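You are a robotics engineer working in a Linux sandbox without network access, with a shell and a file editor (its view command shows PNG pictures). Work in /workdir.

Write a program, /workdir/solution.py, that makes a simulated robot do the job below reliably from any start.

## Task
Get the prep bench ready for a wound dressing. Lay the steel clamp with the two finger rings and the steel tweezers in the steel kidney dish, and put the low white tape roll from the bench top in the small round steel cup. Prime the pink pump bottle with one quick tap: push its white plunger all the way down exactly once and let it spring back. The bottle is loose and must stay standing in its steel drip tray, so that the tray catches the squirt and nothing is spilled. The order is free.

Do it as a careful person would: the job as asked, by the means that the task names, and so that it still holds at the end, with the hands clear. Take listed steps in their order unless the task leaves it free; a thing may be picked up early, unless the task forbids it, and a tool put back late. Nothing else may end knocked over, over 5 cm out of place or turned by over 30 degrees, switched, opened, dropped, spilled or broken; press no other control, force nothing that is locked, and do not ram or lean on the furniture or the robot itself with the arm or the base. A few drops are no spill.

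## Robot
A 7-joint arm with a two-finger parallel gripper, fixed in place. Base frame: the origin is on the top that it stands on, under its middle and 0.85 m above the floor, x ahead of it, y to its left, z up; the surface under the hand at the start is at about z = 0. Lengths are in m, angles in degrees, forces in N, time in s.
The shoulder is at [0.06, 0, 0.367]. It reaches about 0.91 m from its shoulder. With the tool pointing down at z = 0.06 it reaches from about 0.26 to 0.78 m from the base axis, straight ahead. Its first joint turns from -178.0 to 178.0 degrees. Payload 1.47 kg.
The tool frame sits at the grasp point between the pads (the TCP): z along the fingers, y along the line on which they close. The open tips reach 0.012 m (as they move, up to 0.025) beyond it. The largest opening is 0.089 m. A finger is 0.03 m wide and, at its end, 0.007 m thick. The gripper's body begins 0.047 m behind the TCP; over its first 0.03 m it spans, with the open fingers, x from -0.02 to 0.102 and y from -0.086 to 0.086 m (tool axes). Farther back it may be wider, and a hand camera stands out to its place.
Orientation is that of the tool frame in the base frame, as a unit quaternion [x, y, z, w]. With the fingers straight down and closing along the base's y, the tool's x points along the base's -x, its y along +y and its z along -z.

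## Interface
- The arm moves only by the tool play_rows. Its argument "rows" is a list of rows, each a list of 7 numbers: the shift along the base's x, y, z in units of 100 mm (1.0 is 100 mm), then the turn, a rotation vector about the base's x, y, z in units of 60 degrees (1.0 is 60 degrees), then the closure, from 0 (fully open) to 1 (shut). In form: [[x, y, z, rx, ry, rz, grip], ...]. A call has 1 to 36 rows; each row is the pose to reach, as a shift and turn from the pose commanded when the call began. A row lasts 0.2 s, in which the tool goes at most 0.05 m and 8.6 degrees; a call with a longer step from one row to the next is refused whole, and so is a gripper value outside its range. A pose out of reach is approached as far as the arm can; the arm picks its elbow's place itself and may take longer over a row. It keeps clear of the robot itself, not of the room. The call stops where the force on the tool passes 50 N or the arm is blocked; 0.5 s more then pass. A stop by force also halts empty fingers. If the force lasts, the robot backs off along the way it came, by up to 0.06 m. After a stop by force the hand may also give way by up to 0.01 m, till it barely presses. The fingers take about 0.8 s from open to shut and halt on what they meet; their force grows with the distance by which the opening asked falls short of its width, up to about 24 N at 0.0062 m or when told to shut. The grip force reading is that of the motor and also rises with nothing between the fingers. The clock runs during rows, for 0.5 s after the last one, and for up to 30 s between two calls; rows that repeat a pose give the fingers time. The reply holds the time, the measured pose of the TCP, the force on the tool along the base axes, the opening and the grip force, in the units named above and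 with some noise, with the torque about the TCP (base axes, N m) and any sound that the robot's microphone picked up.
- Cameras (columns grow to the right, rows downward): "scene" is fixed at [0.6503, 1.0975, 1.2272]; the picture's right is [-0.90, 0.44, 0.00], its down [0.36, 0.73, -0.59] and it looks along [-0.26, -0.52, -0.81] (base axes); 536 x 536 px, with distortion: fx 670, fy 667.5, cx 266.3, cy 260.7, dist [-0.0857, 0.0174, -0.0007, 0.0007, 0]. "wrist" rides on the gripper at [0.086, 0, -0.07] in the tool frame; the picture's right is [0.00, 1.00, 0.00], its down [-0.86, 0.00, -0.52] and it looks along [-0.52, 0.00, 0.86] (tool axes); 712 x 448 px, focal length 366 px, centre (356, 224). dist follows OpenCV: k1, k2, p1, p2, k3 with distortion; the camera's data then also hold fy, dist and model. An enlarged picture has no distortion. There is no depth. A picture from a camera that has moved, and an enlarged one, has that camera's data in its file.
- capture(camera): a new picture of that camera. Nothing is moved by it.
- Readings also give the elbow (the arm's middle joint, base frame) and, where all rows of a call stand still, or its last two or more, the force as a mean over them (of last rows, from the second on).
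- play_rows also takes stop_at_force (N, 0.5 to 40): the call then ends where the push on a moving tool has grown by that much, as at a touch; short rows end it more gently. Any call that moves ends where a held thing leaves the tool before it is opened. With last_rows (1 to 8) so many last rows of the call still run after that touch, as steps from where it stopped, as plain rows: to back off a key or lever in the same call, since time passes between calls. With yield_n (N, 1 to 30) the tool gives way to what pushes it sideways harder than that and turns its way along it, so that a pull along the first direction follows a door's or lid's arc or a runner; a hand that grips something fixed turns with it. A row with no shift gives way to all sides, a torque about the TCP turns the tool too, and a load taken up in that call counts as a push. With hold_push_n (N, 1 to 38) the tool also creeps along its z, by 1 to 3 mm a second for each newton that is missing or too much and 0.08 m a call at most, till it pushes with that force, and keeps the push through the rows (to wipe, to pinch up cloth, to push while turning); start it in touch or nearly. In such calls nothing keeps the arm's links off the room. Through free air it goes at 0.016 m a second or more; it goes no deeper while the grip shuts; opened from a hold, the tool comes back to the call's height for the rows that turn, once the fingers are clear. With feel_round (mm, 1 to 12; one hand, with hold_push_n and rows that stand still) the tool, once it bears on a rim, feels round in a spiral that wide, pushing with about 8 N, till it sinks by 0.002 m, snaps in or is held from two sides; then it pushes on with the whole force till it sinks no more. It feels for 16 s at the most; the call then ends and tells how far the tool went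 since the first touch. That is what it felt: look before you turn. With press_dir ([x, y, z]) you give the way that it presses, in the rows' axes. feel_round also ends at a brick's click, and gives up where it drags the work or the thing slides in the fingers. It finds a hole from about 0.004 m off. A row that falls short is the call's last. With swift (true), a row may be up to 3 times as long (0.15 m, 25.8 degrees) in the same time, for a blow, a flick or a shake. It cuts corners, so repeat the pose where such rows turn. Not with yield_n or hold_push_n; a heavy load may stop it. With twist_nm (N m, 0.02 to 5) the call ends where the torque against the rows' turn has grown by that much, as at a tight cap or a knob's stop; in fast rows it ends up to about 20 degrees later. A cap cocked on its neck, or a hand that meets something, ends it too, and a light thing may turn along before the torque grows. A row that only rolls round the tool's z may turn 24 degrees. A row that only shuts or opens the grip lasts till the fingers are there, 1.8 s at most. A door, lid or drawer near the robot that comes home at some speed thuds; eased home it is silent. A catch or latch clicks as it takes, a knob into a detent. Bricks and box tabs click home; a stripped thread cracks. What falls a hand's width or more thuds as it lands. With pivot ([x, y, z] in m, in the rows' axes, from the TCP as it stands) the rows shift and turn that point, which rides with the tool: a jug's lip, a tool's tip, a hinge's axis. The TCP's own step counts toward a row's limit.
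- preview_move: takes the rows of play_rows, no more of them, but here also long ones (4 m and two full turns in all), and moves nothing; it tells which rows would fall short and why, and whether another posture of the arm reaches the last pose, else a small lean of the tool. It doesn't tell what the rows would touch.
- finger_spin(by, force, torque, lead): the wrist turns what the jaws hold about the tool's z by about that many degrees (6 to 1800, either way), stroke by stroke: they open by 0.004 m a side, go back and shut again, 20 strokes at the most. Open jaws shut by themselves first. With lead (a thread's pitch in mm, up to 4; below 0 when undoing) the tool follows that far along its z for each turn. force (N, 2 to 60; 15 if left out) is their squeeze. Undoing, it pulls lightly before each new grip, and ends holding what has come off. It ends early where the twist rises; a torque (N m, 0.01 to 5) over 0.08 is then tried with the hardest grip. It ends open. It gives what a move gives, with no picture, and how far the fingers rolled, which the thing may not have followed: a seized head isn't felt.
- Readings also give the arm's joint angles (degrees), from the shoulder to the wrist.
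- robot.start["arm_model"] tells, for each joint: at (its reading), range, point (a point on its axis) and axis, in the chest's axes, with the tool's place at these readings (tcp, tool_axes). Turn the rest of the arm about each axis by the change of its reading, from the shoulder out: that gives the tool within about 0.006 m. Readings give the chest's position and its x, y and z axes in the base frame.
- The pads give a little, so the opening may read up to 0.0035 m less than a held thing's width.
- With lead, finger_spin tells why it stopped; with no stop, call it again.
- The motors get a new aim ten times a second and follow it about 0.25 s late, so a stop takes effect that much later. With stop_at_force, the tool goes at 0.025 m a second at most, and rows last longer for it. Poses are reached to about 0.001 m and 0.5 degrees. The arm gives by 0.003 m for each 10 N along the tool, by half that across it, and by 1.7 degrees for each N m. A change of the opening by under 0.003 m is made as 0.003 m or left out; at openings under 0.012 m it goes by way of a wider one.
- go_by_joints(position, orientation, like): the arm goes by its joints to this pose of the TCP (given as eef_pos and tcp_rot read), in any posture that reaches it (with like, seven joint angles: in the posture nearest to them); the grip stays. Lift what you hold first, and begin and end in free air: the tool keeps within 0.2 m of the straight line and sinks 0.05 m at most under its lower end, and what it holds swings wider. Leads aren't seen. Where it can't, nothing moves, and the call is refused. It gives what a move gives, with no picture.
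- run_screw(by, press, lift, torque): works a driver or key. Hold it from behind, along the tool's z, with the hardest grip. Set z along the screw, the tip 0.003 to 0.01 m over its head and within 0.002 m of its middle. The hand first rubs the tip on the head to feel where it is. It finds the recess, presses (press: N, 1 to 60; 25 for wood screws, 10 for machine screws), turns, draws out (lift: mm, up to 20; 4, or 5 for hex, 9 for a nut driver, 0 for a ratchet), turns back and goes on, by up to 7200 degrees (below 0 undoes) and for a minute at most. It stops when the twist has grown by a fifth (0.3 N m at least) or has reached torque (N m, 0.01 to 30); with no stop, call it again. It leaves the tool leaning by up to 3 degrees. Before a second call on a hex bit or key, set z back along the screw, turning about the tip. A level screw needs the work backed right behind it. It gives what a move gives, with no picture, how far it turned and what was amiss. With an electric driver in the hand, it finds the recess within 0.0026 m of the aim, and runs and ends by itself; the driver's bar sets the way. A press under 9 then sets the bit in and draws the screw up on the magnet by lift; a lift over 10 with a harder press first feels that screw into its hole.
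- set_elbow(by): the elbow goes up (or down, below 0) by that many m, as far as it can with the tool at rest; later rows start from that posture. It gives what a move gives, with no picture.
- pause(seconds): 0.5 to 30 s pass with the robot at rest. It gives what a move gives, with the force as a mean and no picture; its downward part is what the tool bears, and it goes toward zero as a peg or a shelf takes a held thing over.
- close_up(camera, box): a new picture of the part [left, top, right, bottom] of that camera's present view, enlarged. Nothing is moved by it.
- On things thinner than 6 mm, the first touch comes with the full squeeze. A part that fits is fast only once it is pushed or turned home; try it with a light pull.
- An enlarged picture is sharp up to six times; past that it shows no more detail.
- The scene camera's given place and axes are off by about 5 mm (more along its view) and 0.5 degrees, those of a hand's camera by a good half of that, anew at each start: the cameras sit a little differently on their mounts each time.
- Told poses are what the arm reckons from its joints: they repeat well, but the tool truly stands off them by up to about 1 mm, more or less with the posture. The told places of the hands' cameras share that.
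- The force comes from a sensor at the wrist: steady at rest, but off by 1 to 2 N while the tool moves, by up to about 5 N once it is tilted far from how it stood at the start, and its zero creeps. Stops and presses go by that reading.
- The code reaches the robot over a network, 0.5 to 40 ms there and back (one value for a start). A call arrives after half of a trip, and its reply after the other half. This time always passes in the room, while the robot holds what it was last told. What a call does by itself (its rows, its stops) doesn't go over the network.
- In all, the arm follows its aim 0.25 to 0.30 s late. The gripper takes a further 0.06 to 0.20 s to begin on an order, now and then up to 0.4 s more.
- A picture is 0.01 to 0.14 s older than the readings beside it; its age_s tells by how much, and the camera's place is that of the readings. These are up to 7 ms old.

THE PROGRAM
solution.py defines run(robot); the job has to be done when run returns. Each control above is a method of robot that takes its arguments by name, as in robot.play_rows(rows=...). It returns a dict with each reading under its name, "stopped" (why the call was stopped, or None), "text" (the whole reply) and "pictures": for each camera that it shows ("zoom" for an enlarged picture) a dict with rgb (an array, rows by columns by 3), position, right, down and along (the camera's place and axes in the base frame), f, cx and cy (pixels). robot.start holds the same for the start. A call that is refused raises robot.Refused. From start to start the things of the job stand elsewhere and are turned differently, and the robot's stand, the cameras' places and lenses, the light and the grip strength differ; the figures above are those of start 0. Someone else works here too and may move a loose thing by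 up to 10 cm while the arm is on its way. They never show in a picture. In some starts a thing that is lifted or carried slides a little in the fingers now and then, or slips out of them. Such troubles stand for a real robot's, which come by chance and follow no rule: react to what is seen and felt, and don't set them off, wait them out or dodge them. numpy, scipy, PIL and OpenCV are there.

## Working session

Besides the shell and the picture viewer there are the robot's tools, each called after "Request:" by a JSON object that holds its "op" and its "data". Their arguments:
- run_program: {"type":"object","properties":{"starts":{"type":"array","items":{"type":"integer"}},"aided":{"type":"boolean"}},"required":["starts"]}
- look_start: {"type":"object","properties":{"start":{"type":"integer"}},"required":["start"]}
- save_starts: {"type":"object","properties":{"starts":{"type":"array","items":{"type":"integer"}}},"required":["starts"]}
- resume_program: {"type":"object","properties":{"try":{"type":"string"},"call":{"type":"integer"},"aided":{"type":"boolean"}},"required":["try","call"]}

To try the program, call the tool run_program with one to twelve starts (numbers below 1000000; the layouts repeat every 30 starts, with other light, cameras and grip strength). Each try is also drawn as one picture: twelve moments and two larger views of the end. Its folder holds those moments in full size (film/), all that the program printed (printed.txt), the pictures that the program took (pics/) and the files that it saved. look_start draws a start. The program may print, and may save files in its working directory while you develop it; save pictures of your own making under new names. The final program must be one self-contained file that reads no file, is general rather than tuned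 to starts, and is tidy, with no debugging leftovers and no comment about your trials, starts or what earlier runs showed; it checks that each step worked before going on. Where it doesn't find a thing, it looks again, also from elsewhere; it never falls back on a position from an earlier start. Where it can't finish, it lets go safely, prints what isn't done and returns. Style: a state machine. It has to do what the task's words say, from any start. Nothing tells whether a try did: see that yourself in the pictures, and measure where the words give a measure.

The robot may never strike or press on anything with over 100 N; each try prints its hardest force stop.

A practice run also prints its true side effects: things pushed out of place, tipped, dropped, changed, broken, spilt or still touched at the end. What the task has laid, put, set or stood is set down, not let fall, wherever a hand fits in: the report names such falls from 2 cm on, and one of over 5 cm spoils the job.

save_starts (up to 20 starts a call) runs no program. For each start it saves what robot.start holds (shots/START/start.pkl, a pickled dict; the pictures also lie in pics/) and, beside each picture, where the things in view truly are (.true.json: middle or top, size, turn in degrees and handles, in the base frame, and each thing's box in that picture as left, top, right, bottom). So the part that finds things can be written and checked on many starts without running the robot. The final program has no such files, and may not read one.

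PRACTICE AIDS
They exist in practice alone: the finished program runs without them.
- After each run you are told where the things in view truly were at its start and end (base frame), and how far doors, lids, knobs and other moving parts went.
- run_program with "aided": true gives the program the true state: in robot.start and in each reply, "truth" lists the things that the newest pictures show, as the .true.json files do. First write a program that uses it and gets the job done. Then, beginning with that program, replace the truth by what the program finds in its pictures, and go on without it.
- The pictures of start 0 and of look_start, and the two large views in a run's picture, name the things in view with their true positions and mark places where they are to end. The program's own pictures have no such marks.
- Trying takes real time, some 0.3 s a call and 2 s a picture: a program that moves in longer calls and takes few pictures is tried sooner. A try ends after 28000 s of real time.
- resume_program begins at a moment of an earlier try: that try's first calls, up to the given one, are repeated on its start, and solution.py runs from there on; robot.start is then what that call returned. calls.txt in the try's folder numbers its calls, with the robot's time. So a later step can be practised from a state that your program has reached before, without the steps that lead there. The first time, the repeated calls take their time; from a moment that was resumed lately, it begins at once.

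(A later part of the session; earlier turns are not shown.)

View /workdir/dev/m0.png

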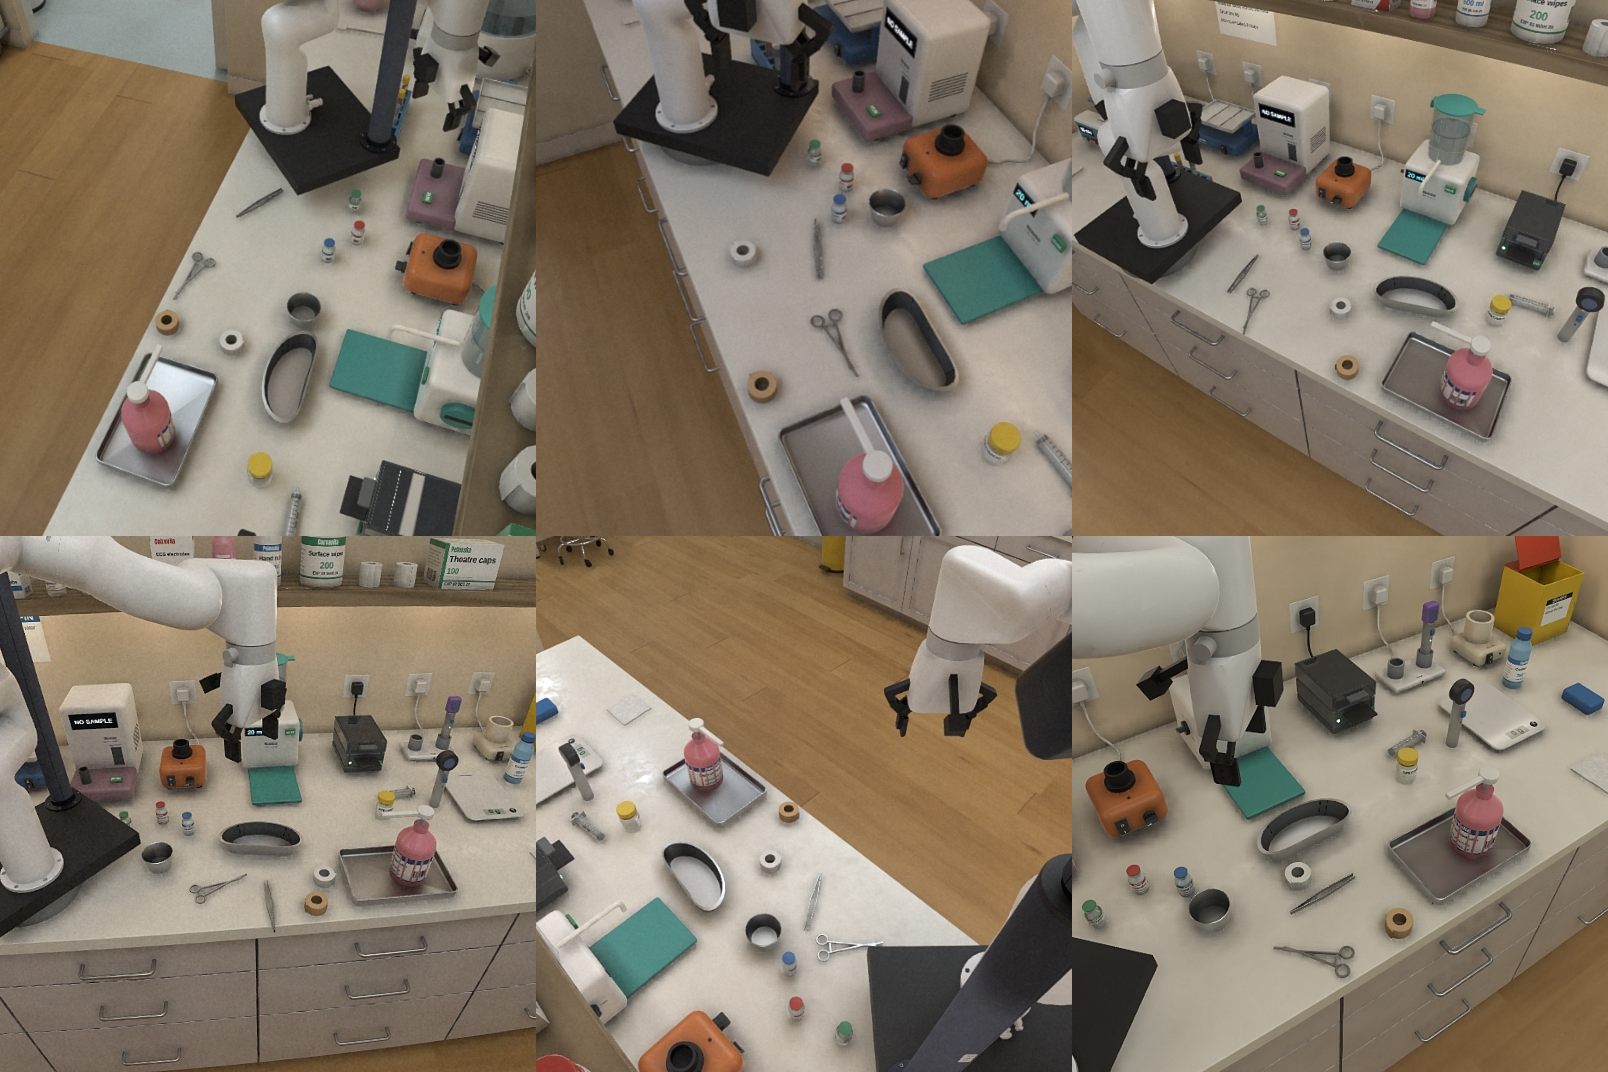

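View /workdir/dev/m6.png

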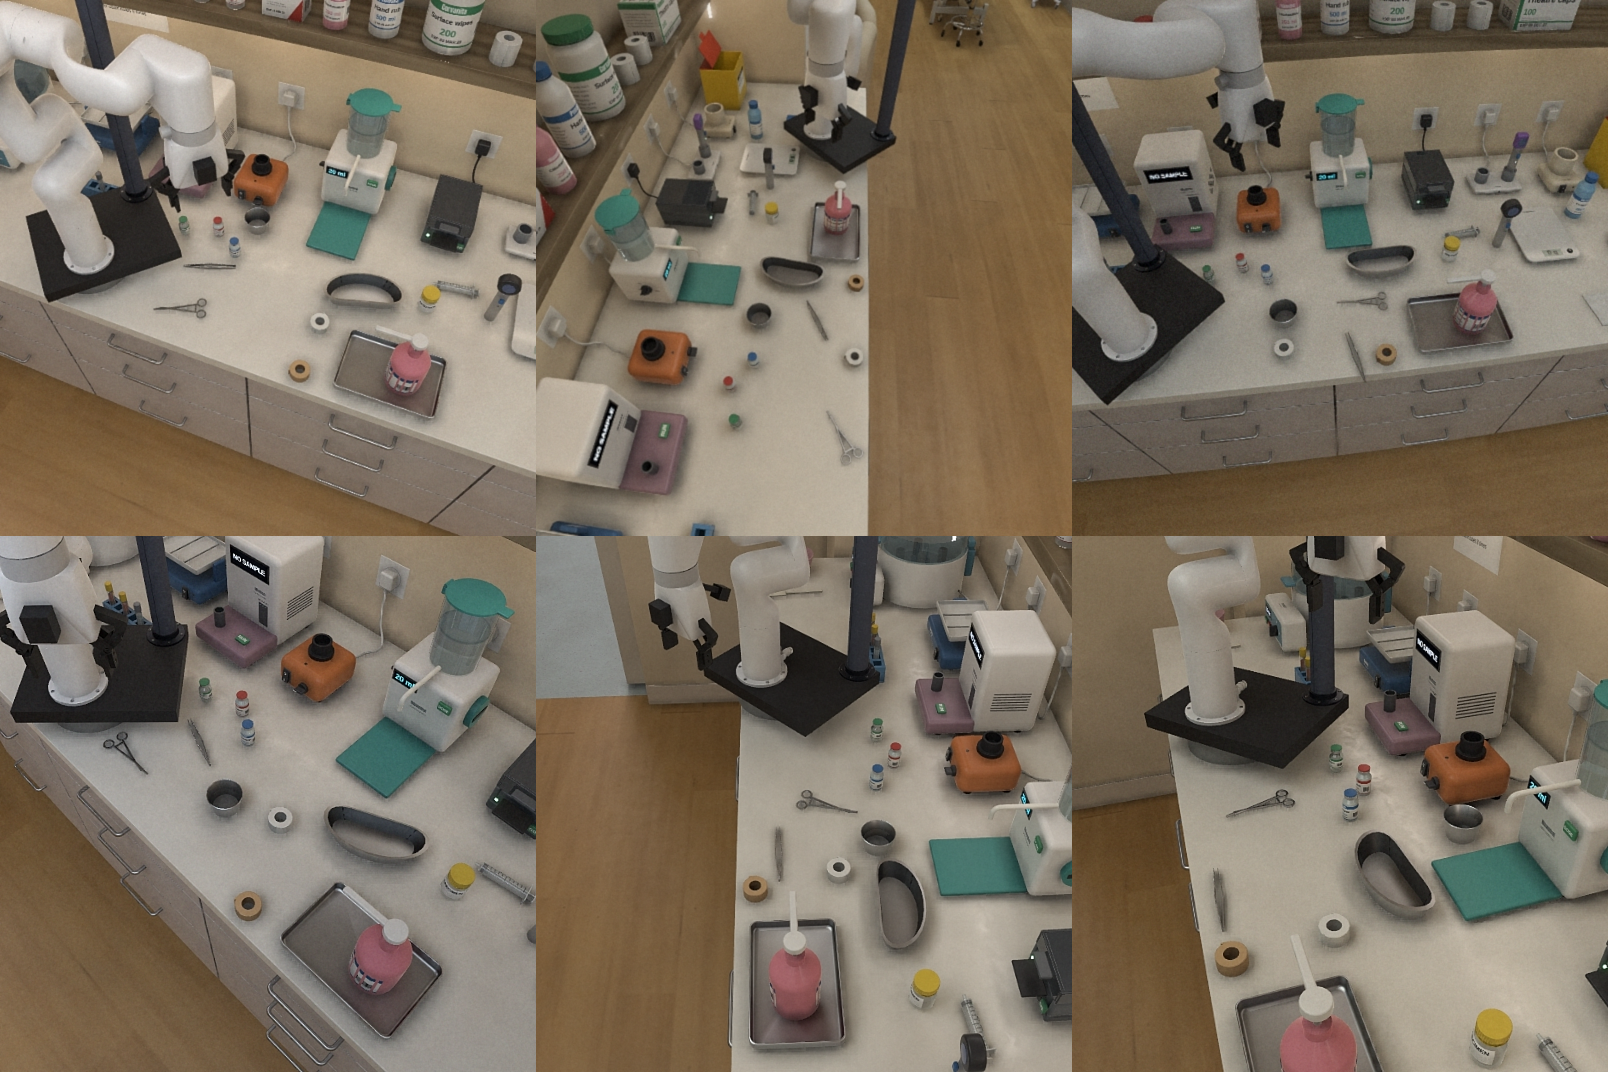

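View /workdir/dev/m12.png

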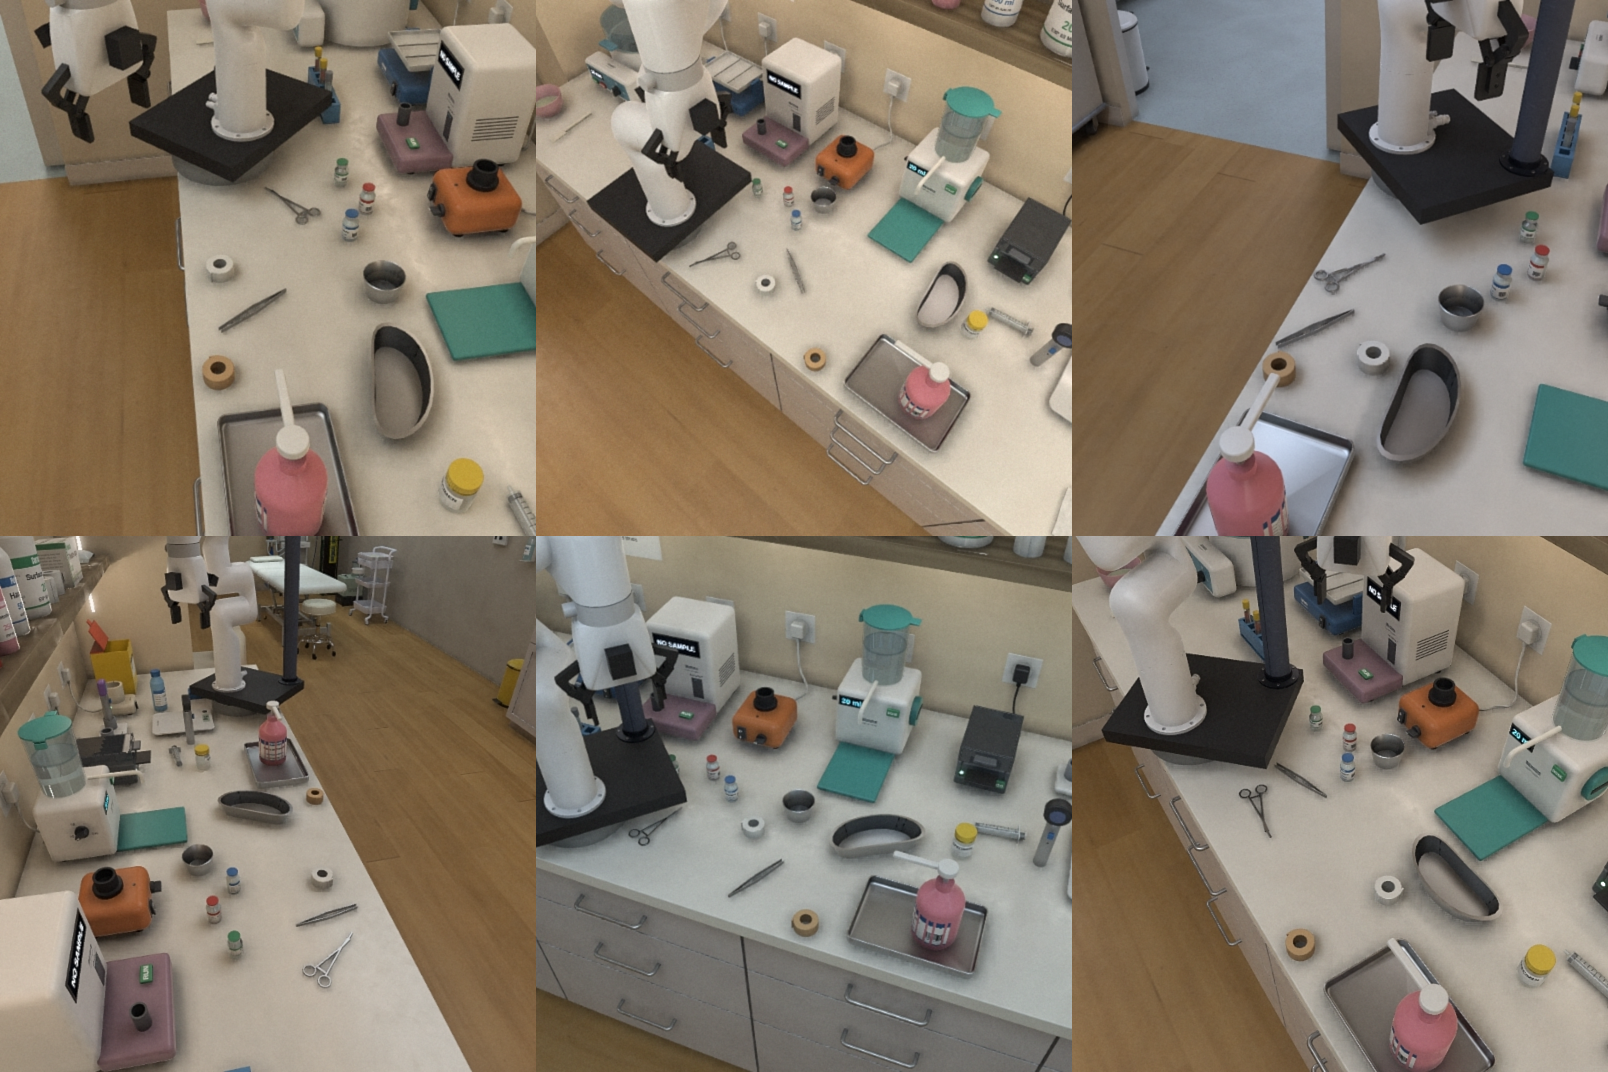

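```bash
cd /workdir; python3 -c "
import pickle
for s in (2,7,15,13):
    d=pickle.load(open(f'shots/{s}/start.pkl','rb'))
    print(d['text']); print(d['arm_model'])
"
python3 - <<'E'
import json,glob
seen=set()
for f in sorted(glob.glob('/workdir/shots/*/pics/*.true.json')):
    for t in json.load(open(f))['things']:
        if t['name'] in ('skin antiseptic pump','steel instrument tray','beige surgical tape') or t['name'] not in seen: print(f.split('/')[3],t)
        seen.add(t['name'])
E
```

```text
time: 0.0
eef_pos: [0.3678, -0.1372, 0.4837]
tcp_rot: [-0.001, 1.0, 0.001, 0.001]
ft_force: [0.0, 0.0, 0.0]
torque: [0.0, 0.0, 0.0]
gripper_width: 0.089
grip_force: 0.0
joint angles: [-38.8, -26.7, 10.6, 116.2, 4.9, 90.1, 150.6]
elbow: [-0.001, 0.0611, 0.652]
chest position: [0.0, -0.0001, 0.3668]
chest axes: [[1.0, 0.0, 0.0], [0.0, 1.0, 0.0], [0.0, 0.0, 1.0]]
{'at': [-38.82, -26.75, 10.62, 116.16, 4.94, 90.14, 150.59], 'range': [[-175.0, 175.0], [-116.0, 118.0], [-175.0, 175.0], [-3.0, 181.0], [-175.0, 175.0], [-95.0, 178.0], [-175.0, 175.0]], 'point': [[0.06, 0.0, 0.0], [0.06, 0.0, 0.0], [-0.0427, 0.0827, 0.2617], [-0.0008, 0.0613, 0.2849], [0.3008, -0.1006, 0.3633], [0.3008, -0.1006, 0.3633], [0.3674, -0.1375, 0.2664]], 'axis': [[0.0, 0.0, 1.0], [0.6268, 0.7792, 0.0], [-0.3506, 0.2821, 0.893], [0.4879, 0.869, -0.0829], [0.8721, -0.4893, 0.0033], [0.4893, 0.8721, 0.0032], [0.0024, 0.0024, -1.0]], 'slides': [False, False, False, False, False, False, False], 'tcp': [0.3677, -0.1372, 0.1166], 'tool_axes': [[-1.0, -0.002, -0.0024], [-0.002, 1.0, 0.0024], [0.0024, 0.0024, -1.0]]}
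time: 0.0
eef_pos: [0.3733, 0.3452, 0.4481]
tcp_rot: [0.0, 1.0, 0.0, 0.0]
ft_force: [0.0, 0.0, 0.0]
torque: [0.0, 0.0, 0.0]
gripper_width: 0.089
grip_force: 0.0
joint angles: [42.4, -2.3, 5.3, 99.7, 0.2, 82.6, -132.4]
elbow: [0.087, 0.0309, 0.662]
chest position: [0.0, -0.0002, 0.3669]
chest axes: [[1.0, 0.0, 0.0], [0.0, 1.0, 0.0], [0.0, 0.0, 1.0]]
{'at': [42.37, -2.34, 5.27, 99.71, 0.2, 82.61, -132.39], 'range': [[-175.0, 175.0], [-116.0, 118.0], [-175.0, 175.0], [-3.0, 181.0], [-175.0, 175.0], [-95.0, 178.0], [-175.0, 175.0]], 'point': [[0.06, 0.0, 0.0], [0.06, 0.0, 0.0], [0.0512, -0.0081, 0.2928], [0.0865, 0.0307, 0.2949], [0.322, 0.2891, 0.3278], [0.322, 0.2891, 0.3278], [0.3733, 0.3453, 0.2308]], 'axis': [[0.0, 0.0, 1.0], [-0.6739, 0.7388, 0.0], [-0.0301, -0.0275, 0.9992], [-0.7389, 0.6738, -0.0037], [0.6686, 0.7325, -0.1285], [-0.7386, 0.6741, -0.0004], [0.0003, -0.0002, -1.0]], 'slides': [False, False, False, False, False, False, False], 'tcp': [0.3733, 0.3452, 0.081], 'tool_axes': [[-1.0, -0.0001, -0.0003], [-0.0001, 1.0, -0.0002], [0.0003, -0.0002, -1.0]]}
time: 0.0
eef_pos: [0.4422, 0.196, 0.4527]
tcp_rot: [0.0, 1.0, 0.001, 0.001]
ft_force: [0.0, 0.0, 0.0]
torque: [0.0, 0.0, 0.0]
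gripper_width: 0.0888
grip_force: 0.0
joint angles: [64.7, -11.6, -33.3, 106.5, -6.3, 83.2, -147.3]
elbow: [0.0791, -0.0271, 0.6627]
chest position: [-0.0, 0.0, 0.3671]
chest axes: [[1.0, 0.0, 0.0], [0.0, 1.0, 0.0], [0.0, 0.0, 1.0]]
{'at': [64.68, -11.56, -33.31, 106.46, -6.34, 83.18, -147.34], 'range': [[-175.0, 175.0], [-116.0, 118.0], [-175.0, 175.0], [-3.0, 181.0], [-175.0, 175.0], [-95.0, 178.0], [-175.0, 175.0]], 'point': [[0.06, 0.0, 0.0], [0.06, 0.0, 0.0], [0.0349, -0.0531, 0.2871], [0.0793, -0.0265, 0.2959], [0.3779, 0.1547, 0.3323], [0.3779, 0.1547, 0.3323], [0.442, 0.1958, 0.2354]], 'axis': [[0.0, 0.0, 1.0], [-0.9039, 0.4277, 0.0], [-0.0857, -0.1811, 0.9797], [-0.5254, 0.8437, 0.11], [0.8361, 0.5359, -0.117], [-0.5396, 0.8419, 0.0004], [0.0012, 0.0012, -1.0]], 'slides': [False, False, False, False, False, False, False], 'tcp': [0.4422, 0.196, 0.0856], 'tool_axes': [[-1.0, 0.0001, -0.0012], [0.0001, 1.0, 0.0012], [0.0012, 0.0012, -1.0]]}
time: 0.0
eef_pos: [0.3167, -0.0471, 0.4724]
tcp_rot: [0.0, 1.0, 0.0, 0.0]
ft_force: [0.0, 0.0, 0.0]
torque: [0.0, 0.0, 0.0]
gripper_width: 0.0889
grip_force: 0.2
joint angles: [-77.2, -57.6, 32.9, 125.3, 28.5, 105.6, 130.3]
elbow: [0.038, 0.225, 0.5609]
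chest position: [0.0001, 0.0001, 0.3671]
chest axes: [[1.0, -0.0002, 0.0], [0.0002, 1.0, 0.0], [0.0, 0.0, 1.0]]
{'at': [-77.21, -57.62, 32.94, 125.25, 28.48, 105.64, 130.29], 'range': [[-175.0, 175.0], [-116.0, 118.0], [-175.0, 175.0], [-3.0, 181.0], [-175.0, 175.0], [-95.0, 178.0], [-175.0, 175.0]], 'point': [[0.06, 0.0, 0.0], [0.06, 0.0, 0.0], [0.0052, 0.2413, 0.1569], [0.0383, 0.2246, 0.1942], [0.2677, 0.0108, 0.3521], [0.2677, 0.0108, 0.3521], [0.3169, -0.0472, 0.2551]], 'axis': [[0.0, 0.0, 1.0], [0.9752, 0.2214, 0.0], [-0.187, 0.8236, 0.5355], [0.7539, 0.4698, -0.4593], [0.6222, -0.7349, 0.2696], [0.7632, 0.6462, 0.0], [0.0001, -0.0001, -1.0]], 'slides': [False, False, False, False, False, False, False], 'tcp': [0.3169, -0.0472, 0.1053], 'tool_axes': [[-1.0, 0.0007, -0.0001], [0.0007, 1.0, -0.0001], [0.0001, -0.0001, -1.0]]}
0 {'name': 'artery clamp', 'centre': [0.434, 0.273, 0.003], 'size': [0.134, 0.06, 0.006], 'yaw': 34.0, 'tilt': 0, 'foot_top_z': [0.0, 0.006], 'box': [173, 251, 216, 300]}
0 {'name': 'steel kidney dish', 'centre': [0.355, 0.593, 0.019], 'size': [0.204, 0.087, 0.038], 'yaw': 47.0, 'tilt': 0, 'foot_top_z': [0.0, 0.038], 'box': [262, 331, 318, 423]}
0 {'name': 'dressing forceps', 'centre': [0.202, 0.148, 0.004], 'size': [0.14, 0.015, 0.008], 'yaw': -168.0, 'tilt': 0, 'foot_top_z': [0.0, 0.008], 'box': [236, 187, 283, 218]}
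0 {'name': 'white surgical tape', 'centre': [0.421, 0.47, 0.013], 'size': [0.048, 0.048, 0.025], 'yaw': -149.0, 'tilt': 0, 'foot_top_z': [0.0, 0.025], 'box': [219, 330, 245, 355]}
0 {'name': 'steel gallipot', 'centre': [0.257, 0.473, 0.021], 'size': [0.072, 0.068, 0.043], 'yaw': 128.0, 'tilt': 0, 'foot_top_z': [0.0, 0.043], 'box': [287, 292, 321, 328]}
0 {'name': 'skin antiseptic pump head', 'centre': [0.623, 0.566, 0.188], 'handles': [[0.636, 0.58, 0.198]], 'moves': 'slides', 'axis': [0.0, 0.0, -1.0], 'now': -0.0, 'shut_open': [0.0, 0.018], 'box': [127, 344, 163, 404]}
0 {'name': 'electrode box', 'centre': [-0.11, 0.612, 0.585], 'size': [0.1, 0.06, 0.13], 'yaw': 44.0, 'tilt': 0, 'foot_top_z': [0.52, 0.65], 'box': [545, 116, 549, 141]}
0 {'name': 'chlorhexidine bottle', 'centre': [-0.018, 0.691, 0.595], 'size': [0.056, 0.056, 0.15], 'yaw': 42.0, 'tilt': 0, 'foot_top_z': [0.52, 0.67], 'box': [537, 143, 550, 187]}
0 {'name': 'vortex mixer switch', 'centre': [-0.022, 0.444, 0.046], 'handles': [[-0.02, 0.441, 0.036]], 'moves': 'turns', 'axis': [0.71, 0.71, 0.0], 'pivot': [-0.023, 0.445, 0.046], 'now': -7.0, 'shut_open': [-7.0, 7.0], 'box': [405, 241, 412, 255]}
0 {'name': 'vortex speed dial', 'centre': [0.019, 0.479, 0.046], 'handles': [[0.024, 0.474, 0.046]], 'moves': 'turns', 'axis': [-0.71, 0.71, 0.0], 'pivot': [0.012, 0.486, 0.046], 'now': 0.0, 'shut_open': [0.0, 200.0], 'box': [394, 261, 407, 273]}
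0 {'name': 'blood count analyser', 'centre': [-0.237, 0.378, 0.125], 'size': [0.18, 0.27, 0.25], 'yaw': 45.0, 'tilt': 0, 'foot_top_z': [0.0, 0.25], 'box': [404, 107, 524, 245]}
0 {'name': 'analyser run key', 'centre': [-0.138, 0.343, 0.055], 'handles': [[-0.138, 0.343, 0.058]], 'moves': 'slides', 'axis': [0.0, 0.0, -1.0], 'now': -0.0, 'shut_open': [0.0, 0.004], 'box': [421, 191, 433, 205]}
0 {'name': 'vortex mixer', 'centre': [-0.053, 0.52, 0.062], 'size': [0.13, 0.14, 0.123], 'yaw': 45.0, 'tilt': 0, 'foot_top_z': [0.0, 0.123], 'box': [403, 233, 478, 306]}
0 {'name': 'saline tank lid', 'centre': [0.058, 0.782, 0.323], 'handles': [[0.102, 0.826, 0.324]], 'moves': 'turns', 'axis': [0.71, -0.71, 0.0], 'pivot': [0.014, 0.738, 0.323], 'now': -0.0, 'shut_open': [0.0, 105.0], 'box': [479, 285, 496, 330]}
0 {'name': 'two percent lidocaine vial', 'centre': [0.049, 0.346, 0.03], 'size': [0.03, 0.03, 0.06], 'yaw': 35.0, 'tilt': 0, 'foot_top_z': [0.0, 0.06], 'box': [350, 221, 365, 245]}
0 {'name': 'hand rub bottle', 'centre': [0.05, 0.779, 0.61], 'size': [0.068, 0.068, 0.18], 'yaw': 56.0, 'tilt': 0, 'foot_top_z': [0.52, 0.7], 'box': [536, 198, 550, 248]}
11 {'name': 'one percent lidocaine vial', 'centre': [0.134, 0.361, 0.03], 'size': [0.03, 0.03, 0.06], 'yaw': 55.0, 'tilt': 0, 'foot_top_z': [0.0, 0.06], 'box': [271, 252, 287, 286]}
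12 {'name': 'beige surgical tape', 'centre': [0.368, -0.453, 0.013], 'size': [0.048, 0.048, 0.025], 'yaw': -135.0, 'tilt': 0, 'foot_top_z': [0.0, 0.025], 'box': [202, 355, 235, 390]}
12 {'name': 'beige surgical tape', 'centre': [0.368, -0.453, 0.013], 'size': [0.048, 0.048, 0.025], 'yaw': -135.0, 'tilt': 0, 'foot_top_z': [0.0, 0.025], 'box': [317, 198, 352, 237]}
15 {'name': 'label roll', 'centre': [0.675, -0.044, 0.547], 'size': [0.056, 0.056, 0.054], 'yaw': -155.0, 'tilt': 0, 'foot_top_z': [0.52, 0.574], 'box': [42, 40, 60, 69]}
15 {'name': 'specimen pot cap', 'centre': [0.431, 0.177, 0.063], 'size': [0.043, 0.043, 0.013], 'yaw': -135.0, 'tilt': 0, 'foot_top_z': [0.057, 0.07], 'box': [194, 208, 209, 219]}
15 {'name': 'surface wipe tub', 'centre': [0.776, 0.033, 0.615], 'size': [0.11, 0.107, 0.19], 'yaw': -134.0, 'tilt': 0, 'foot_top_z': [0.52, 0.71], 'box': [-18, -22, 56, 87]}
15 {'name': 'dermatoscope', 'centre': [0.339, 0.042, 0.089], 'size': [0.054, 0.028, 0.177], 'yaw': -135.0, 'tilt': 0, 'foot_top_z': [0.0, 0.177], 'box': [181, 158, 196, 209]}
15 {'name': 'specimen pot', 'centre': [0.431, 0.177, 0.033], 'size': [0.046, 0.046, 0.066], 'yaw': -135.0, 'tilt': 0, 'foot_top_z': [0.0, 0.066], 'box': [195, 216, 211, 234]}
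15 {'name': 'skin antiseptic pump', 'centre': [0.283, 0.339, 0.082], 'size': [0.086, 0.086, 0.155], 'yaw': 135.0, 'tilt': 0, 'foot_top_z': [0.004, 0.159], 'box': [258, 177, 287, 230]}
15 {'name': 'dosing pump start key', 'centre': [0.757, 0.169, 0.14], 'handles': [[0.754, 0.172, 0.14]], 'moves': 'slides', 'axis': [0.71, -0.71, 0.0], 'now': -0.0, 'shut_open': [0.0, 0.004], 'box': [110, 236, 114, 249]}
15 {'name': 'skin antiseptic pump', 'centre': [0.283, 0.339, 0.082], 'size': [0.086, 0.086, 0.155], 'yaw': 135.0, 'tilt': 0, 'foot_top_z': [0.004, 0.159]}
17 {'name': 'cefazolin vial', 'centre': [-0.064, 0.262, 0.029], 'size': [0.029, 0.029, 0.058], 'yaw': 45.0, 'tilt': 0, 'foot_top_z': [0.0, 0.058], 'box': [237, 170, 251, 195]}
18 {'name': 'dosing pump volume dial', 'centre': [0.495, 0.53, 0.1], 'handles': [[0.488, 0.53, 0.1]], 'moves': 'turns', 'axis': [1.0, 0.0, 0.0], 'pivot': [0.505, 0.53, 0.1], 'now': 0.0, 'shut_open': [0.0, 240.0], 'box': [235, 183, 243, 193]}
19 {'name': 'beige surgical tape', 'centre': [0.488, 0.333, 0.013], 'size': [0.048, 0.048, 0.025], 'yaw': -45.0, 'tilt': 0, 'foot_top_z': [0.0, 0.025], 'box': [151, 347, 183, 382]}
19 {'name': 'beige surgical tape', 'centre': [0.488, 0.333, 0.013], 'size': [0.048, 0.048, 0.025], 'yaw': -45.0, 'tilt': 0, 'foot_top_z': [0.0, 0.025], 'box': [288, 161, 325, 198]}
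3 {'name': 'beige surgical tape', 'centre': [0.523, 0.368, 0.013], 'size': [0.048, 0.048, 0.025], 'yaw': -45.0, 'tilt': 0, 'foot_top_z': [0.0, 0.025], 'box': [304, 356, 328, 380]}
3 {'name': 'beige surgical tape', 'centre': [0.523, 0.368, 0.013], 'size': [0.048, 0.048, 0.025], 'yaw': -45.0, 'tilt': 0, 'foot_top_z': [0.0, 0.025], 'box': [373, 173, 411, 212]}
7 {'name': 'skin antiseptic pump', 'centre': [0.283, 0.339, 0.082], 'size': [0.086, 0.086, 0.155], 'yaw': 135.0, 'tilt': 0, 'foot_top_z': [0.004, 0.159], 'box': [288, 191, 316, 235]}
7 {'name': 'steel instrument tray', 'centre': [0.304, 0.361, 0.012], 'size': [0.24, 0.16, 0.024], 'yaw': -135.0, 'tilt': 0, 'foot_top_z': [0.0, 0.024], 'box': [273, 202, 324, 263]}
7 {'name': 'skin antiseptic pump', 'centre': [0.283, 0.339, 0.082], 'size': [0.086, 0.086, 0.155], 'yaw': 135.0, 'tilt': 0, 'foot_top_z': [0.004, 0.159], 'box': [306, 0, 395, 42]}
7 {'name': 'steel instrument tray', 'centre': [0.304, 0.361, 0.012], 'size': [0.24, 0.16, 0.024], 'yaw': -135.0, 'tilt': 0, 'foot_top_z': [0.0, 0.024], 'box': [259, 0, 482, 130]}
8 {'name': 'formalin pot', 'centre': [-0.25, 0.452, 0.554], 'size': [0.046, 0.046, 0.068], 'yaw': 37.0, 'tilt': 0, 'foot_top_z': [0.52, 0.588], 'box': [62, 15, 81, 23]}
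```

```bash
cd /workdir; cat > solution.py <<'E'
import numpy as np, os, time, pickle
from scipy.spatial.transform import Rotation as Rot
def run(robot):
    print(os.getcwd(), os.listdir('.'), [a for a in dir(robot) if not a.startswith('_')])
    s=robot.start
    T={t['name']:t for t in s['truth']} if isinstance(s['truth'],list) else s['truth']
    print(type(s['truth']), list(T)[:30])
    sc=s['pictures']['scene']
    def proj(c,p):
        d=np.array(p)-c['position']; z=d@c['along']
        return c['cx']+c['f']*(d@c['right'])/z, c['cy']+c['f']*(d@c['down'])/z
    for n,p in (('clamp',[0.434,0.273,0.003]),('forceps',[0.202,0.148,0]),('dish',[0.355,0.593,0.02]),('tape',[0.421,0.47,0.01]),('pot',[0.257,0.473,0.02]),('pump',[0.623,0.566,0.15])):
        u,v=proj(sc,p)
        r=robot.close_up(camera='scene',box=[int(u-50),int(v-50),int(u+50),int(v+50)])
        print(n,r['text'],{k:{a:(b.shape if a=='rgb' else b) for a,b in q.items()} for k,q in r['pictures'].items()})
    r=robot.preview_move(rows=[[3,0,-1,0,0,0,0],[6.6,1.7,-2,0,0,0,0]])
    print(r)
    r=robot.preview_move(rows=[[3,0,-1,0,0,0,0],[2.28,-2.59,-1,0,0,0,0],[2.28,-2.59,-4,0,0,0,0]])
    print(r)
    r=robot.preview_move(rows=[[3,0,-1,0,0,0,0],[1.0,-2.0,-1,0,0,0,0],[1.0,-2.0,-4,0,0,0,0]])
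    print(r)
    r=robot.play_rows(rows=[[0.4*i,0,-0.15*i,0,0,0,0] for i in range(1,10)])
    print(r['text'], list(r), list(r['pictures']))
    r=robot.capture(camera='wrist'); print(r['text'],list(r))
    r=robot.capture(camera='scene')
    for g in (0.25,0.5,0.75,0.9,1):
        r=robot.play_rows(rows=[[0,0,0,0,0,0,g]]); print(g,r['time'],r['gripper_width'],r['grip_force'])
        r=robot.capture(camera='wrist')
    r=robot.go_by_joints(position=[0.3,0.1,0.3],orientation=list((Rot.from_euler('z',180,degrees=True)*Rot.from_quat([0,1,0,0])).as_quat()))
    print(r['text'])
    r=robot.capture(camera='wrist')
    r=robot.capture(camera='scene')
E
```

```text
(no output)
```

Request:
{"op": "run_program", "data": {"starts": [0], "aided": true}}

```text
start 0: the program ran to its end; ended at 13 s after 25 calls; force stops 0; side effects: none; picture: runs/002_start0/film.png
truly, at the start (base frame, m): artery clamp middle [0.434, 0.273, 0.003], turned 34.0 degrees; steel kidney dish middle [0.355, 0.593, 0.019], turned 47.0 degrees; dressing forceps middle [0.202, 0.148, 0.004], turned -168.0 degrees; white surgical tape middle [0.421, 0.47, 0.013], turned -149.0 degrees; steel gallipot middle [0.257, 0.473, 0.021], turned 128.0 degrees; skin antiseptic pump head middle [0.623, 0.566, 0.188], slid to -0.0 (shut 0.0, open 0.018); electrode box middle [-0.11, 0.612, 0.585], turned 44.0 degrees; chlorhexidine bottle middle [-0.018, 0.691, 0.595], turned 42.0 degrees; vortex mixer switch middle [-0.022, 0.444, 0.046], turned to -7.0 degrees (shut -7.0, open 7.0); vortex speed dial middle [0.019, 0.479, 0.046], turned to 0.0 degrees (shut 0.0, open 200.0); blood count analyser middle [-0.237, 0.378, 0.125], turned 45.0 degrees; analyser run key middle [-0.138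, 0.343, 0.055], slid to -0.0 (shut 0.0, open 0.004); vortex mixer middle [-0.053, 0.52, 0.062], turned 45.0 degrees; saline tank lid middle [0.058, 0.782, 0.323], turned to -0.0 degrees (shut 0.0, open 105.0); two percent lidocaine vial middle [0.049, 0.346, 0.03], turned 35.0 degrees; hand rub bottle middle [0.05, 0.779, 0.61], turned 56.0 degrees
truly, at the end (base frame, m): artery clamp middle [0.434, 0.273, 0.003], turned 34.0 degrees; steel kidney dish middle [0.355, 0.593, 0.019], turned 47.0 degrees; dressing forceps middle [0.202, 0.148, 0.004], turned -168.0 degrees; white surgical tape middle [0.421, 0.47, 0.013], turned -149.0 degrees; steel gallipot middle [0.257, 0.473, 0.021], turned 128.0 degrees; skin antiseptic pump head middle [0.623, 0.566, 0.188], slid to -0.0 (shut 0.0, open 0.018); one percent lidocaine vial middle [0.134, 0.361, 0.03], turned 55.0 degrees; cefazolin vial middle [0.007, 0.262, 0.029], turned 45.0 degrees; two percent lidocaine vial middle [0.049, 0.346, 0.03], turned 35.0 degrees
truly, parts that move: skin antiseptic pump head slides from 0 (shut) to 18 (open) mm: -0 at the start, -0 to -0 on the way, -0 at the end; vortex mixer switch turns from -7 (shut) to 7 (open) degrees: -7 at the start, -7 to -7 on the way, -7 at the end; vortex speed dial turns from 0 (shut) to 200 (open) degrees: 0 at the start, 0 to 0 on the way, 0 at the end; analyser run key slides from 0 (shut) to 4 (open) mm: -0 at the start, -0 to -0 on the way, -0 at the end; saline tank lid turns from 0 (shut) to 105 (open) degrees: -0 at the start, -0 to -0 on the way, -0 at the end; dosing pump start key slides from 0 (shut) to 4 (open) mm: -0 at the start, -0 to -0 on the way, -0 at the end
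1, 0.036]], 'moves': 'turns', 'axis': [0.71, 0.71, 0.0], 'pivot': [-0.023, 0.445, 0.046], 'now': -7.0, 'shut_open': [-7.0, 7.0]}, {'name': 'vortex speed dial', 'centre': [0.019, 0.479, 0.046], 'handles': [[0.024, 0.474, 0.046]], 'moves': 'turns', 'axis': [-0.71, 0.71, 0.0], 'pivot': [0.012, 0.486, 0.046], 'now': 0.0, 'shut_open': [0.0, 200.0]}, {'name': 'blood count analyser', 'centre': [-0.237, 0.378, 0.125], 'size': [0.18, 0.27, 0.25], 'yaw': 45.0, 'tilt': 0, 'foot_top_z': [0.0, 0.25]}, {'name': 'analyser run key', 'centre': [-0.138, 0.343, 0.055], 'handles': [[-0.138, 0.343, 0.058]], 'moves': 'slides', 'axis': [0.0, 0.0, -1.0], 'now': -0.0, 'shut_open': [0.0, 0.004]}, {'name': 'vortex mixer', 'centre': [-0.053, 0.52, 0.062], 'size': [0.13, 0.14, 0.123], 'yaw': 45.0, 'tilt': 0, 'foot_top_z': [0.0, 0.123]}, {'name': 'saline tank lid', 'centre': [0.058, 0.782, 0.323], 'handles': [[0.102, 0.826, 0.324]], 'moves': 'turns', 'axis': [0.71, -0.71, 0.0], 'pivot': [0.014, 0.738, 0.323], 'now': -0.0, 'shut_open': [0.0, 105.0]}, {'name': 'two percent lidocaine vial', 'centre': [0.049, 0.346, 0.03], 'size': [0.03, 0.03, 0.06], 'yaw': 35.0, 'tilt': 0, 'foot_top_z': [0.0, 0.06]}, {'name': 'hand rub bottle', 'centre': [0.05, 0.779, 0.61], 'size': [0.068, 0.068, 0.18], 'yaw': 56.0, 'tilt': 0, 'foot_top_z': [0.52, 0.7]}], 'pictures': {}}
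time: 3.4
eef_pos: [0.3333, 0.4075, 0.2886]
tcp_rot: [0.0, 1.0, 0.0, 0.0]
ft_force: [-0.1, 0.2, 0.2]
torque: [-0.03, -0.02, 0.0]
gripper_width: 0.0889
grip_force: 0.1
joint angles: [71.4, 6.4, -15.8, 116.1, 2.0, 57.8, -125.4]
elbow: [0.1, 0.074, 0.6531]
joints allow a turn about the tool's z of: [300.0, -50.0]
chest position: [0.0002, -0.0, 0.3671]
chest axes: [[1.0, 0.0, 0.0], [0.0, 1.0, 0.0], [0.0, 0.0, 1.0]] ['stopped', 'text', 'time', 'eef_pos', 'tcp_rot', 'ft_force', 'torque', 'gripper_width', 'grip_force', 'joint angles', 'elbow', "joints allow a turn about the tool's z of", 'chest position', 'chest axes', 'truth', 'pictures'] []
taken ['stopped', 'text', 'taken', 'truth', 'pictures']
0.25 5.5 0.067 0.1
0.5 6.6 0.0446 0.0
0.75 7.8 0.022 0.1
0.9 9.0 0.0079 0.1
1 10.0 0.0 19.9
time: 13.4
eef_pos: [0.2997, 0.0998, 0.2997]
tcp_rot: [1.0, -0.002, -0.001, 0.0]
ft_force: [0.3, 0.3, 0.0]
torque: [-0.04, 0.03, 0.0]
gripper_width: 0.0
grip_force: 20.0
joint angles: [0.7, -45.1, 19.4, 156.7, 14.8, 67.5, 9.1]
elbow: [-0.1129, 0.0148, 0.6088]
chest position: [0.0002, -0.0, 0.3671]
chest axes: [[1.0, 0.0, 0.0], [0.0, 1.0, 0.0], [0.0, 0.0, 1.0]]
```

```bash
cd /workdir; ls -R runs | head -80; cut -c1-900 runs/002_start0/printed.txt; cat runs/002_start0/calls.txt | cut -c1-200
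```

```text
runs:
002_start0

runs/002_start0:
calls.txt
film
film.png
pics
printed.txt
solution.py

runs/002_start0/film:
00_0s.png
01_0s.png
02_4s.png
03_4s.png
04_4s.png
05_9s.png
06_9s.png
07_13s.png
08_13s.png
09_13s.png
10_13s.png
11_13s.png

runs/002_start0/pics:
000_scene.json
000_scene.png
000_wrist.json
000_wrist.png
001_zoom.json
001_zoom.png
002_zoom.json
002_zoom.png
003_zoom.json
003_zoom.png
004_zoom.json
004_zoom.png
005_zoom.json
005_zoom.png
006_zoom.json
006_zoom.png
011_wrist.json
011_wrist.png
012_scene.json
012_scene.png
014_wrist.json
014_wrist.png
016_wrist.json
016_wrist.png
018_wrist.json
018_wrist.png
021_wrist.json
021_wrist.png
023_wrist.json
023_wrist.png
025_wrist.json
025_wrist.png
026_scene.json
026_scene.png
/workdir/runs/002_start0 ['.link', 'solution.py', 'printed.txt', 'pics'] ['Refused', 'start']
<class 'list'> ['artery clamp', 'steel kidney dish', 'dressing forceps', 'white surgical tape', 'steel gallipot', 'skin antiseptic pump head', 'electrode box', 'chlorhexidine bottle', 'vortex mixer switch', 'vortex speed dial', 'blood count analyser', 'analyser run key', 'vortex mixer', 'saline tank lid', 'two percent lidocaine vial', 'hand rub bottle']
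clamp 5.32 times; it has an f, cx and cy of its own {'zoom': {'position': array([0.6503, 1.0975, 1.2272]), 'right': array([-0.8959,  0.4443,  0.    ]), 'down': array([ 0.3602,  0.7264, -0.5854]), 'along': array([-0.2601, -0.5244, -0.8108]), 'f': 3562.7, 'cx': 685.9, 'cy': 174.7, 'age_s': 0.119, 'rgb': (536, 536, 3)}}
forceps 5.33 times; it has an f, cx and cy of its own {'zoom': {'position': array([0.6503, 1.0975, 1.2272]), 'right': array([-0.8959,  0.4443,  0.    ]), 'down': array([ 0.3602,  0.7264, -0.5854]), 'along': array([-0.2601, -0.5244, -0.8108]), 'f': 3568.8, 'cx': 317.6, 'cy': 566.4, 'age_s': 0.115, 'rgb': (536, 536, 3)}}
dish 5.28 times; it has an f, cx and cy of its own {'zoom': {'position': array([0.6503, 1.0975, 1.2272]), 'right': array([-0.8959,  0.4443,  0.    ]), 'down': array([ 0.3602,  0.7264, -0.5854]), 'along': array([-0.2601, -0.5244, -0.8108]), 'f': 3538.6, 'cx': 163.2, 'cy': -362.4, 'age_s': 0.088, 'rgb': (536, 536, 3)}}
tape 5.30 times; it has an f, cx and cy of its own {'zoom': {'position': array([0.6503, 1.0975, 1.2272]), 'right': array([-0.8959,  0.4443,  0.    ]), 'down': array([ 0.3602,  0.7264, -0.5854]), 'along': array([-0.2601, -0.5244, -0.8108]), 'f': 3550.6, 'cx': 461.5, 'cy': -182.5, 'age_s': 0.118, 'rgb': (536, 536, 3)}}
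pot 5.32 times; it has an f, cx and cy of its own {'zoom': {'position': array([0.6503, 1.0975, 1.2272]), 'right': array([-0.8959,  0.4443,  0.    ]), 'down': array([ 0.3602,  0.7264, -0.5854]), 'along': array([-0.2601, -0.5244, -0.8108]), 'f': 3565.8, 'cx': 82.6, 'cy': -12.4, 'age_s': 0.092, 'rgb': (536, 536, 3)}}
pump 5.22 times; it has an f, cx and cy of its own {'zoom': {'position': array([0.6503, 1.0975, 1.2272]), 'right': array([-0.8959,  0.4443,  0.    ]), 'down': array([ 0.3602,  0.7264, -0.5854]), 'along': array([-0.2601, -0.5244, -0.8108]), 'f': 3500.3, 'cx': 918.7, 'cy': -448.8, 'age_s': 0.088, 'rgb': (536, 536, 3)}}
{'stopped': None, 'text': 'would fall short: row 2 (row 2: the arm is stretched; short by 0.113 m and 0.0 degrees; no clear posture reaches the last pose from here)', 'would fall short': 'row 2 (row 2: the arm is stretched; short by 0.113 m and 0.0 degrees; no clear posture reaches the last pose from here)', 'truth': [{'name': 'artery clamp', 'centre': [0.434, 0.273, 0.003], 'size': [0.134, 0.06, 0.006], 'yaw': 34.0, 'tilt': 0, 'foot_top_z': [0.0, 0.006]}, {'name': 'steel kidney dish', 'centre': [0.355, 0.593, 0.019], 'size': [0.204, 0.087, 0.038], 'yaw': 47.0, 'tilt': 0, 'foot_top_z': [0.0, 0.038]}, {'name': 'dressing forceps', 'centre': [0.202, 0.148, 0.004], 'size': [0.14, 0.015, 0.008], 'yaw': -168.0, 'tilt': 0, 'foot_top_z': [0.0, 0.008]}, {'name': 'white surgical tape', 'centre': [0.421, 0.47, 0.013], 'size': [0.048, 0.048, 0.025], 'yaw': -149.0, 'tilt': 0, 'foot_top_z': [0.0, 0.02
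{'stopped': None, 'text': "would fall short: row 3 (row 3: the arm would meet the robot's body; short by 0.016 m and 0.0 degrees; no clear posture reaches the last pose from here; it does with the tool turned by [0.0, 15.0, 0.0] degrees about the base axes)", 'would fall short': "row 3 (row 3: the arm would meet the robot's body; short by 0.016 m and 0.0 degrees; no clear posture reaches the last pose from here; it does with the tool turned by [0.0, 15.0, 0.0] degrees about the base axes)", 'truth': [{'name': 'artery clamp', 'centre': [0.434, 0.273, 0.003], 'size': [0.134, 0.06, 0.006], 'yaw': 34.0, 'tilt': 0, 'foot_top_z': [0.0, 0.006]}, {'name': 'steel kidney dish', 'centre': [0.355, 0.593, 0.019], 'size': [0.204, 0.087, 0.038], 'yaw': 47.0, 'tilt': 0, 'foot_top_z': [0.0, 0.038]}, {'name': 'dressing forceps', 'centre': [0.202, 0.148, 0.004], 'size': [0.14, 0.015, 0.008], 'yaw': -168.0,
{'stopped': None, 'text': "would fall short: row 3 (row 3: the arm would meet the robot's body; short by 0.094 m and 0.0 degrees; no clear posture reaches the last pose from here)", 'would fall short': "row 3 (row 3: the arm would meet the robot's body; short by 0.094 m and 0.0 degrees; no clear posture reaches the last pose from here)", 'truth': [{'name': 'artery clamp', 'centre': [0.434, 0.273, 0.003], 'size': [0.134, 0.06, 0.006], 'yaw': 34.0, 'tilt': 0, 'foot_top_z': [0.0, 0.006]}, {'name': 'steel kidney dish', 'centre': [0.355, 0.593, 0.019], 'size': [0.204, 0.087, 0.038], 'yaw': 47.0, 'tilt': 0, 'foot_top_z': [0.0, 0.038]}, {'name': 'dressing forceps', 'centre': [0.202, 0.148, 0.004], 'size': [0.14, 0.015, 0.008], 'yaw': -168.0, 'tilt': 0, 'foot_top_z': [0.0, 0.008]}, {'name': 'white surgical tape', 'centre': [0.421, 0.47, 0.013], 'size': [0.048, 0.048, 0.025], 'yaw': -149.0, 'tilt
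time: 3.4
eef_pos: [0.3333, 0.4075, 0.2886]
tcp_rot: [0.0, 1.0, 0.0, 0.0]
ft_force: [-0.1, 0.2, 0.2]
torque: [-0.03, -0.02, 0.0]
gripper_width: 0.0889
grip_force: 0.1
joint angles: [71.4, 6.4, -15.8, 116.1, 2.0, 57.8, -125.4]
elbow: [0.1, 0.074, 0.6531]
joints allow a turn about the tool's z of: [300.0, -50.0]
chest position: [0.0002, -0.0, 0.3671]
chest axes: [[1.0, 0.0, 0.0], [0.0, 1.0, 0.0], [0.0, 0.0, 1.0]] ['stopped', 'text', 'time', 'eef_pos', 'tcp_rot', 'ft_force', 'torque', 'gripper_width', 'grip_force', 'joint angles', 'elbow', "joints allow a turn about the tool's z of", 'chest position', 'chest axes', 'truth', 'pictures'] []
taken ['stopped', 'text', 'taken', 'truth', 'pictures']
0.25 5.5 0.067 0.1
0.5 6.6 0.0446 0.0
0.75 7.8 0.022 0.1
0.9 9.0 0.0079 0.1
1 10.0 0.0 19.9
time: 13.4
eef_pos: [0.2997, 0.0998, 0.2997]
tcp_rot: [1.0, -0.002, -0.001, 0.0]
ft_force: [0.3, 0.3, 0.0]
torque: [-0.04, 0.03, 0.0]
gripper_width: 0.0
grip_force: 20.0
joint angles: [0.7, -45.1, 19.4, 156.7, 14.8, 67.5, 9.1]
elbow: [-0.1129, 0.0148, 0.6088]
chest position: [0.0002, -0.0, 0.3671]
chest axes: [[1.0, 0.0, 0.0], [0.0, 1.0, 0.0], [0.0, 0.0, 1.0]]
1 0.0 s close_up
2 0.1 s close_up
3 0.1 s close_up
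4 0.1 s close_up
5 0.2 s close_up
6 0.2 s close_up
7 0.2 s preview_move
8 0.3 s preview_move
9 0.3 s preview_move
10 3.4 s play_rows
11 3.5 s capture
12 3.5 s capture
13 5.5 s play_rows
14 5.5 s capture
15 6.6 s play_rows
16 6.7 s capture
17 7.8 s play_rows
18 7.8 s capture
19 9.0 s play_rows
20 9.0 s capture
21 10.0 s play_rows
22 10.0 s capture
23 13.4 s go_by_joints
24 13.4 s capture
25 13.5 s capture
```

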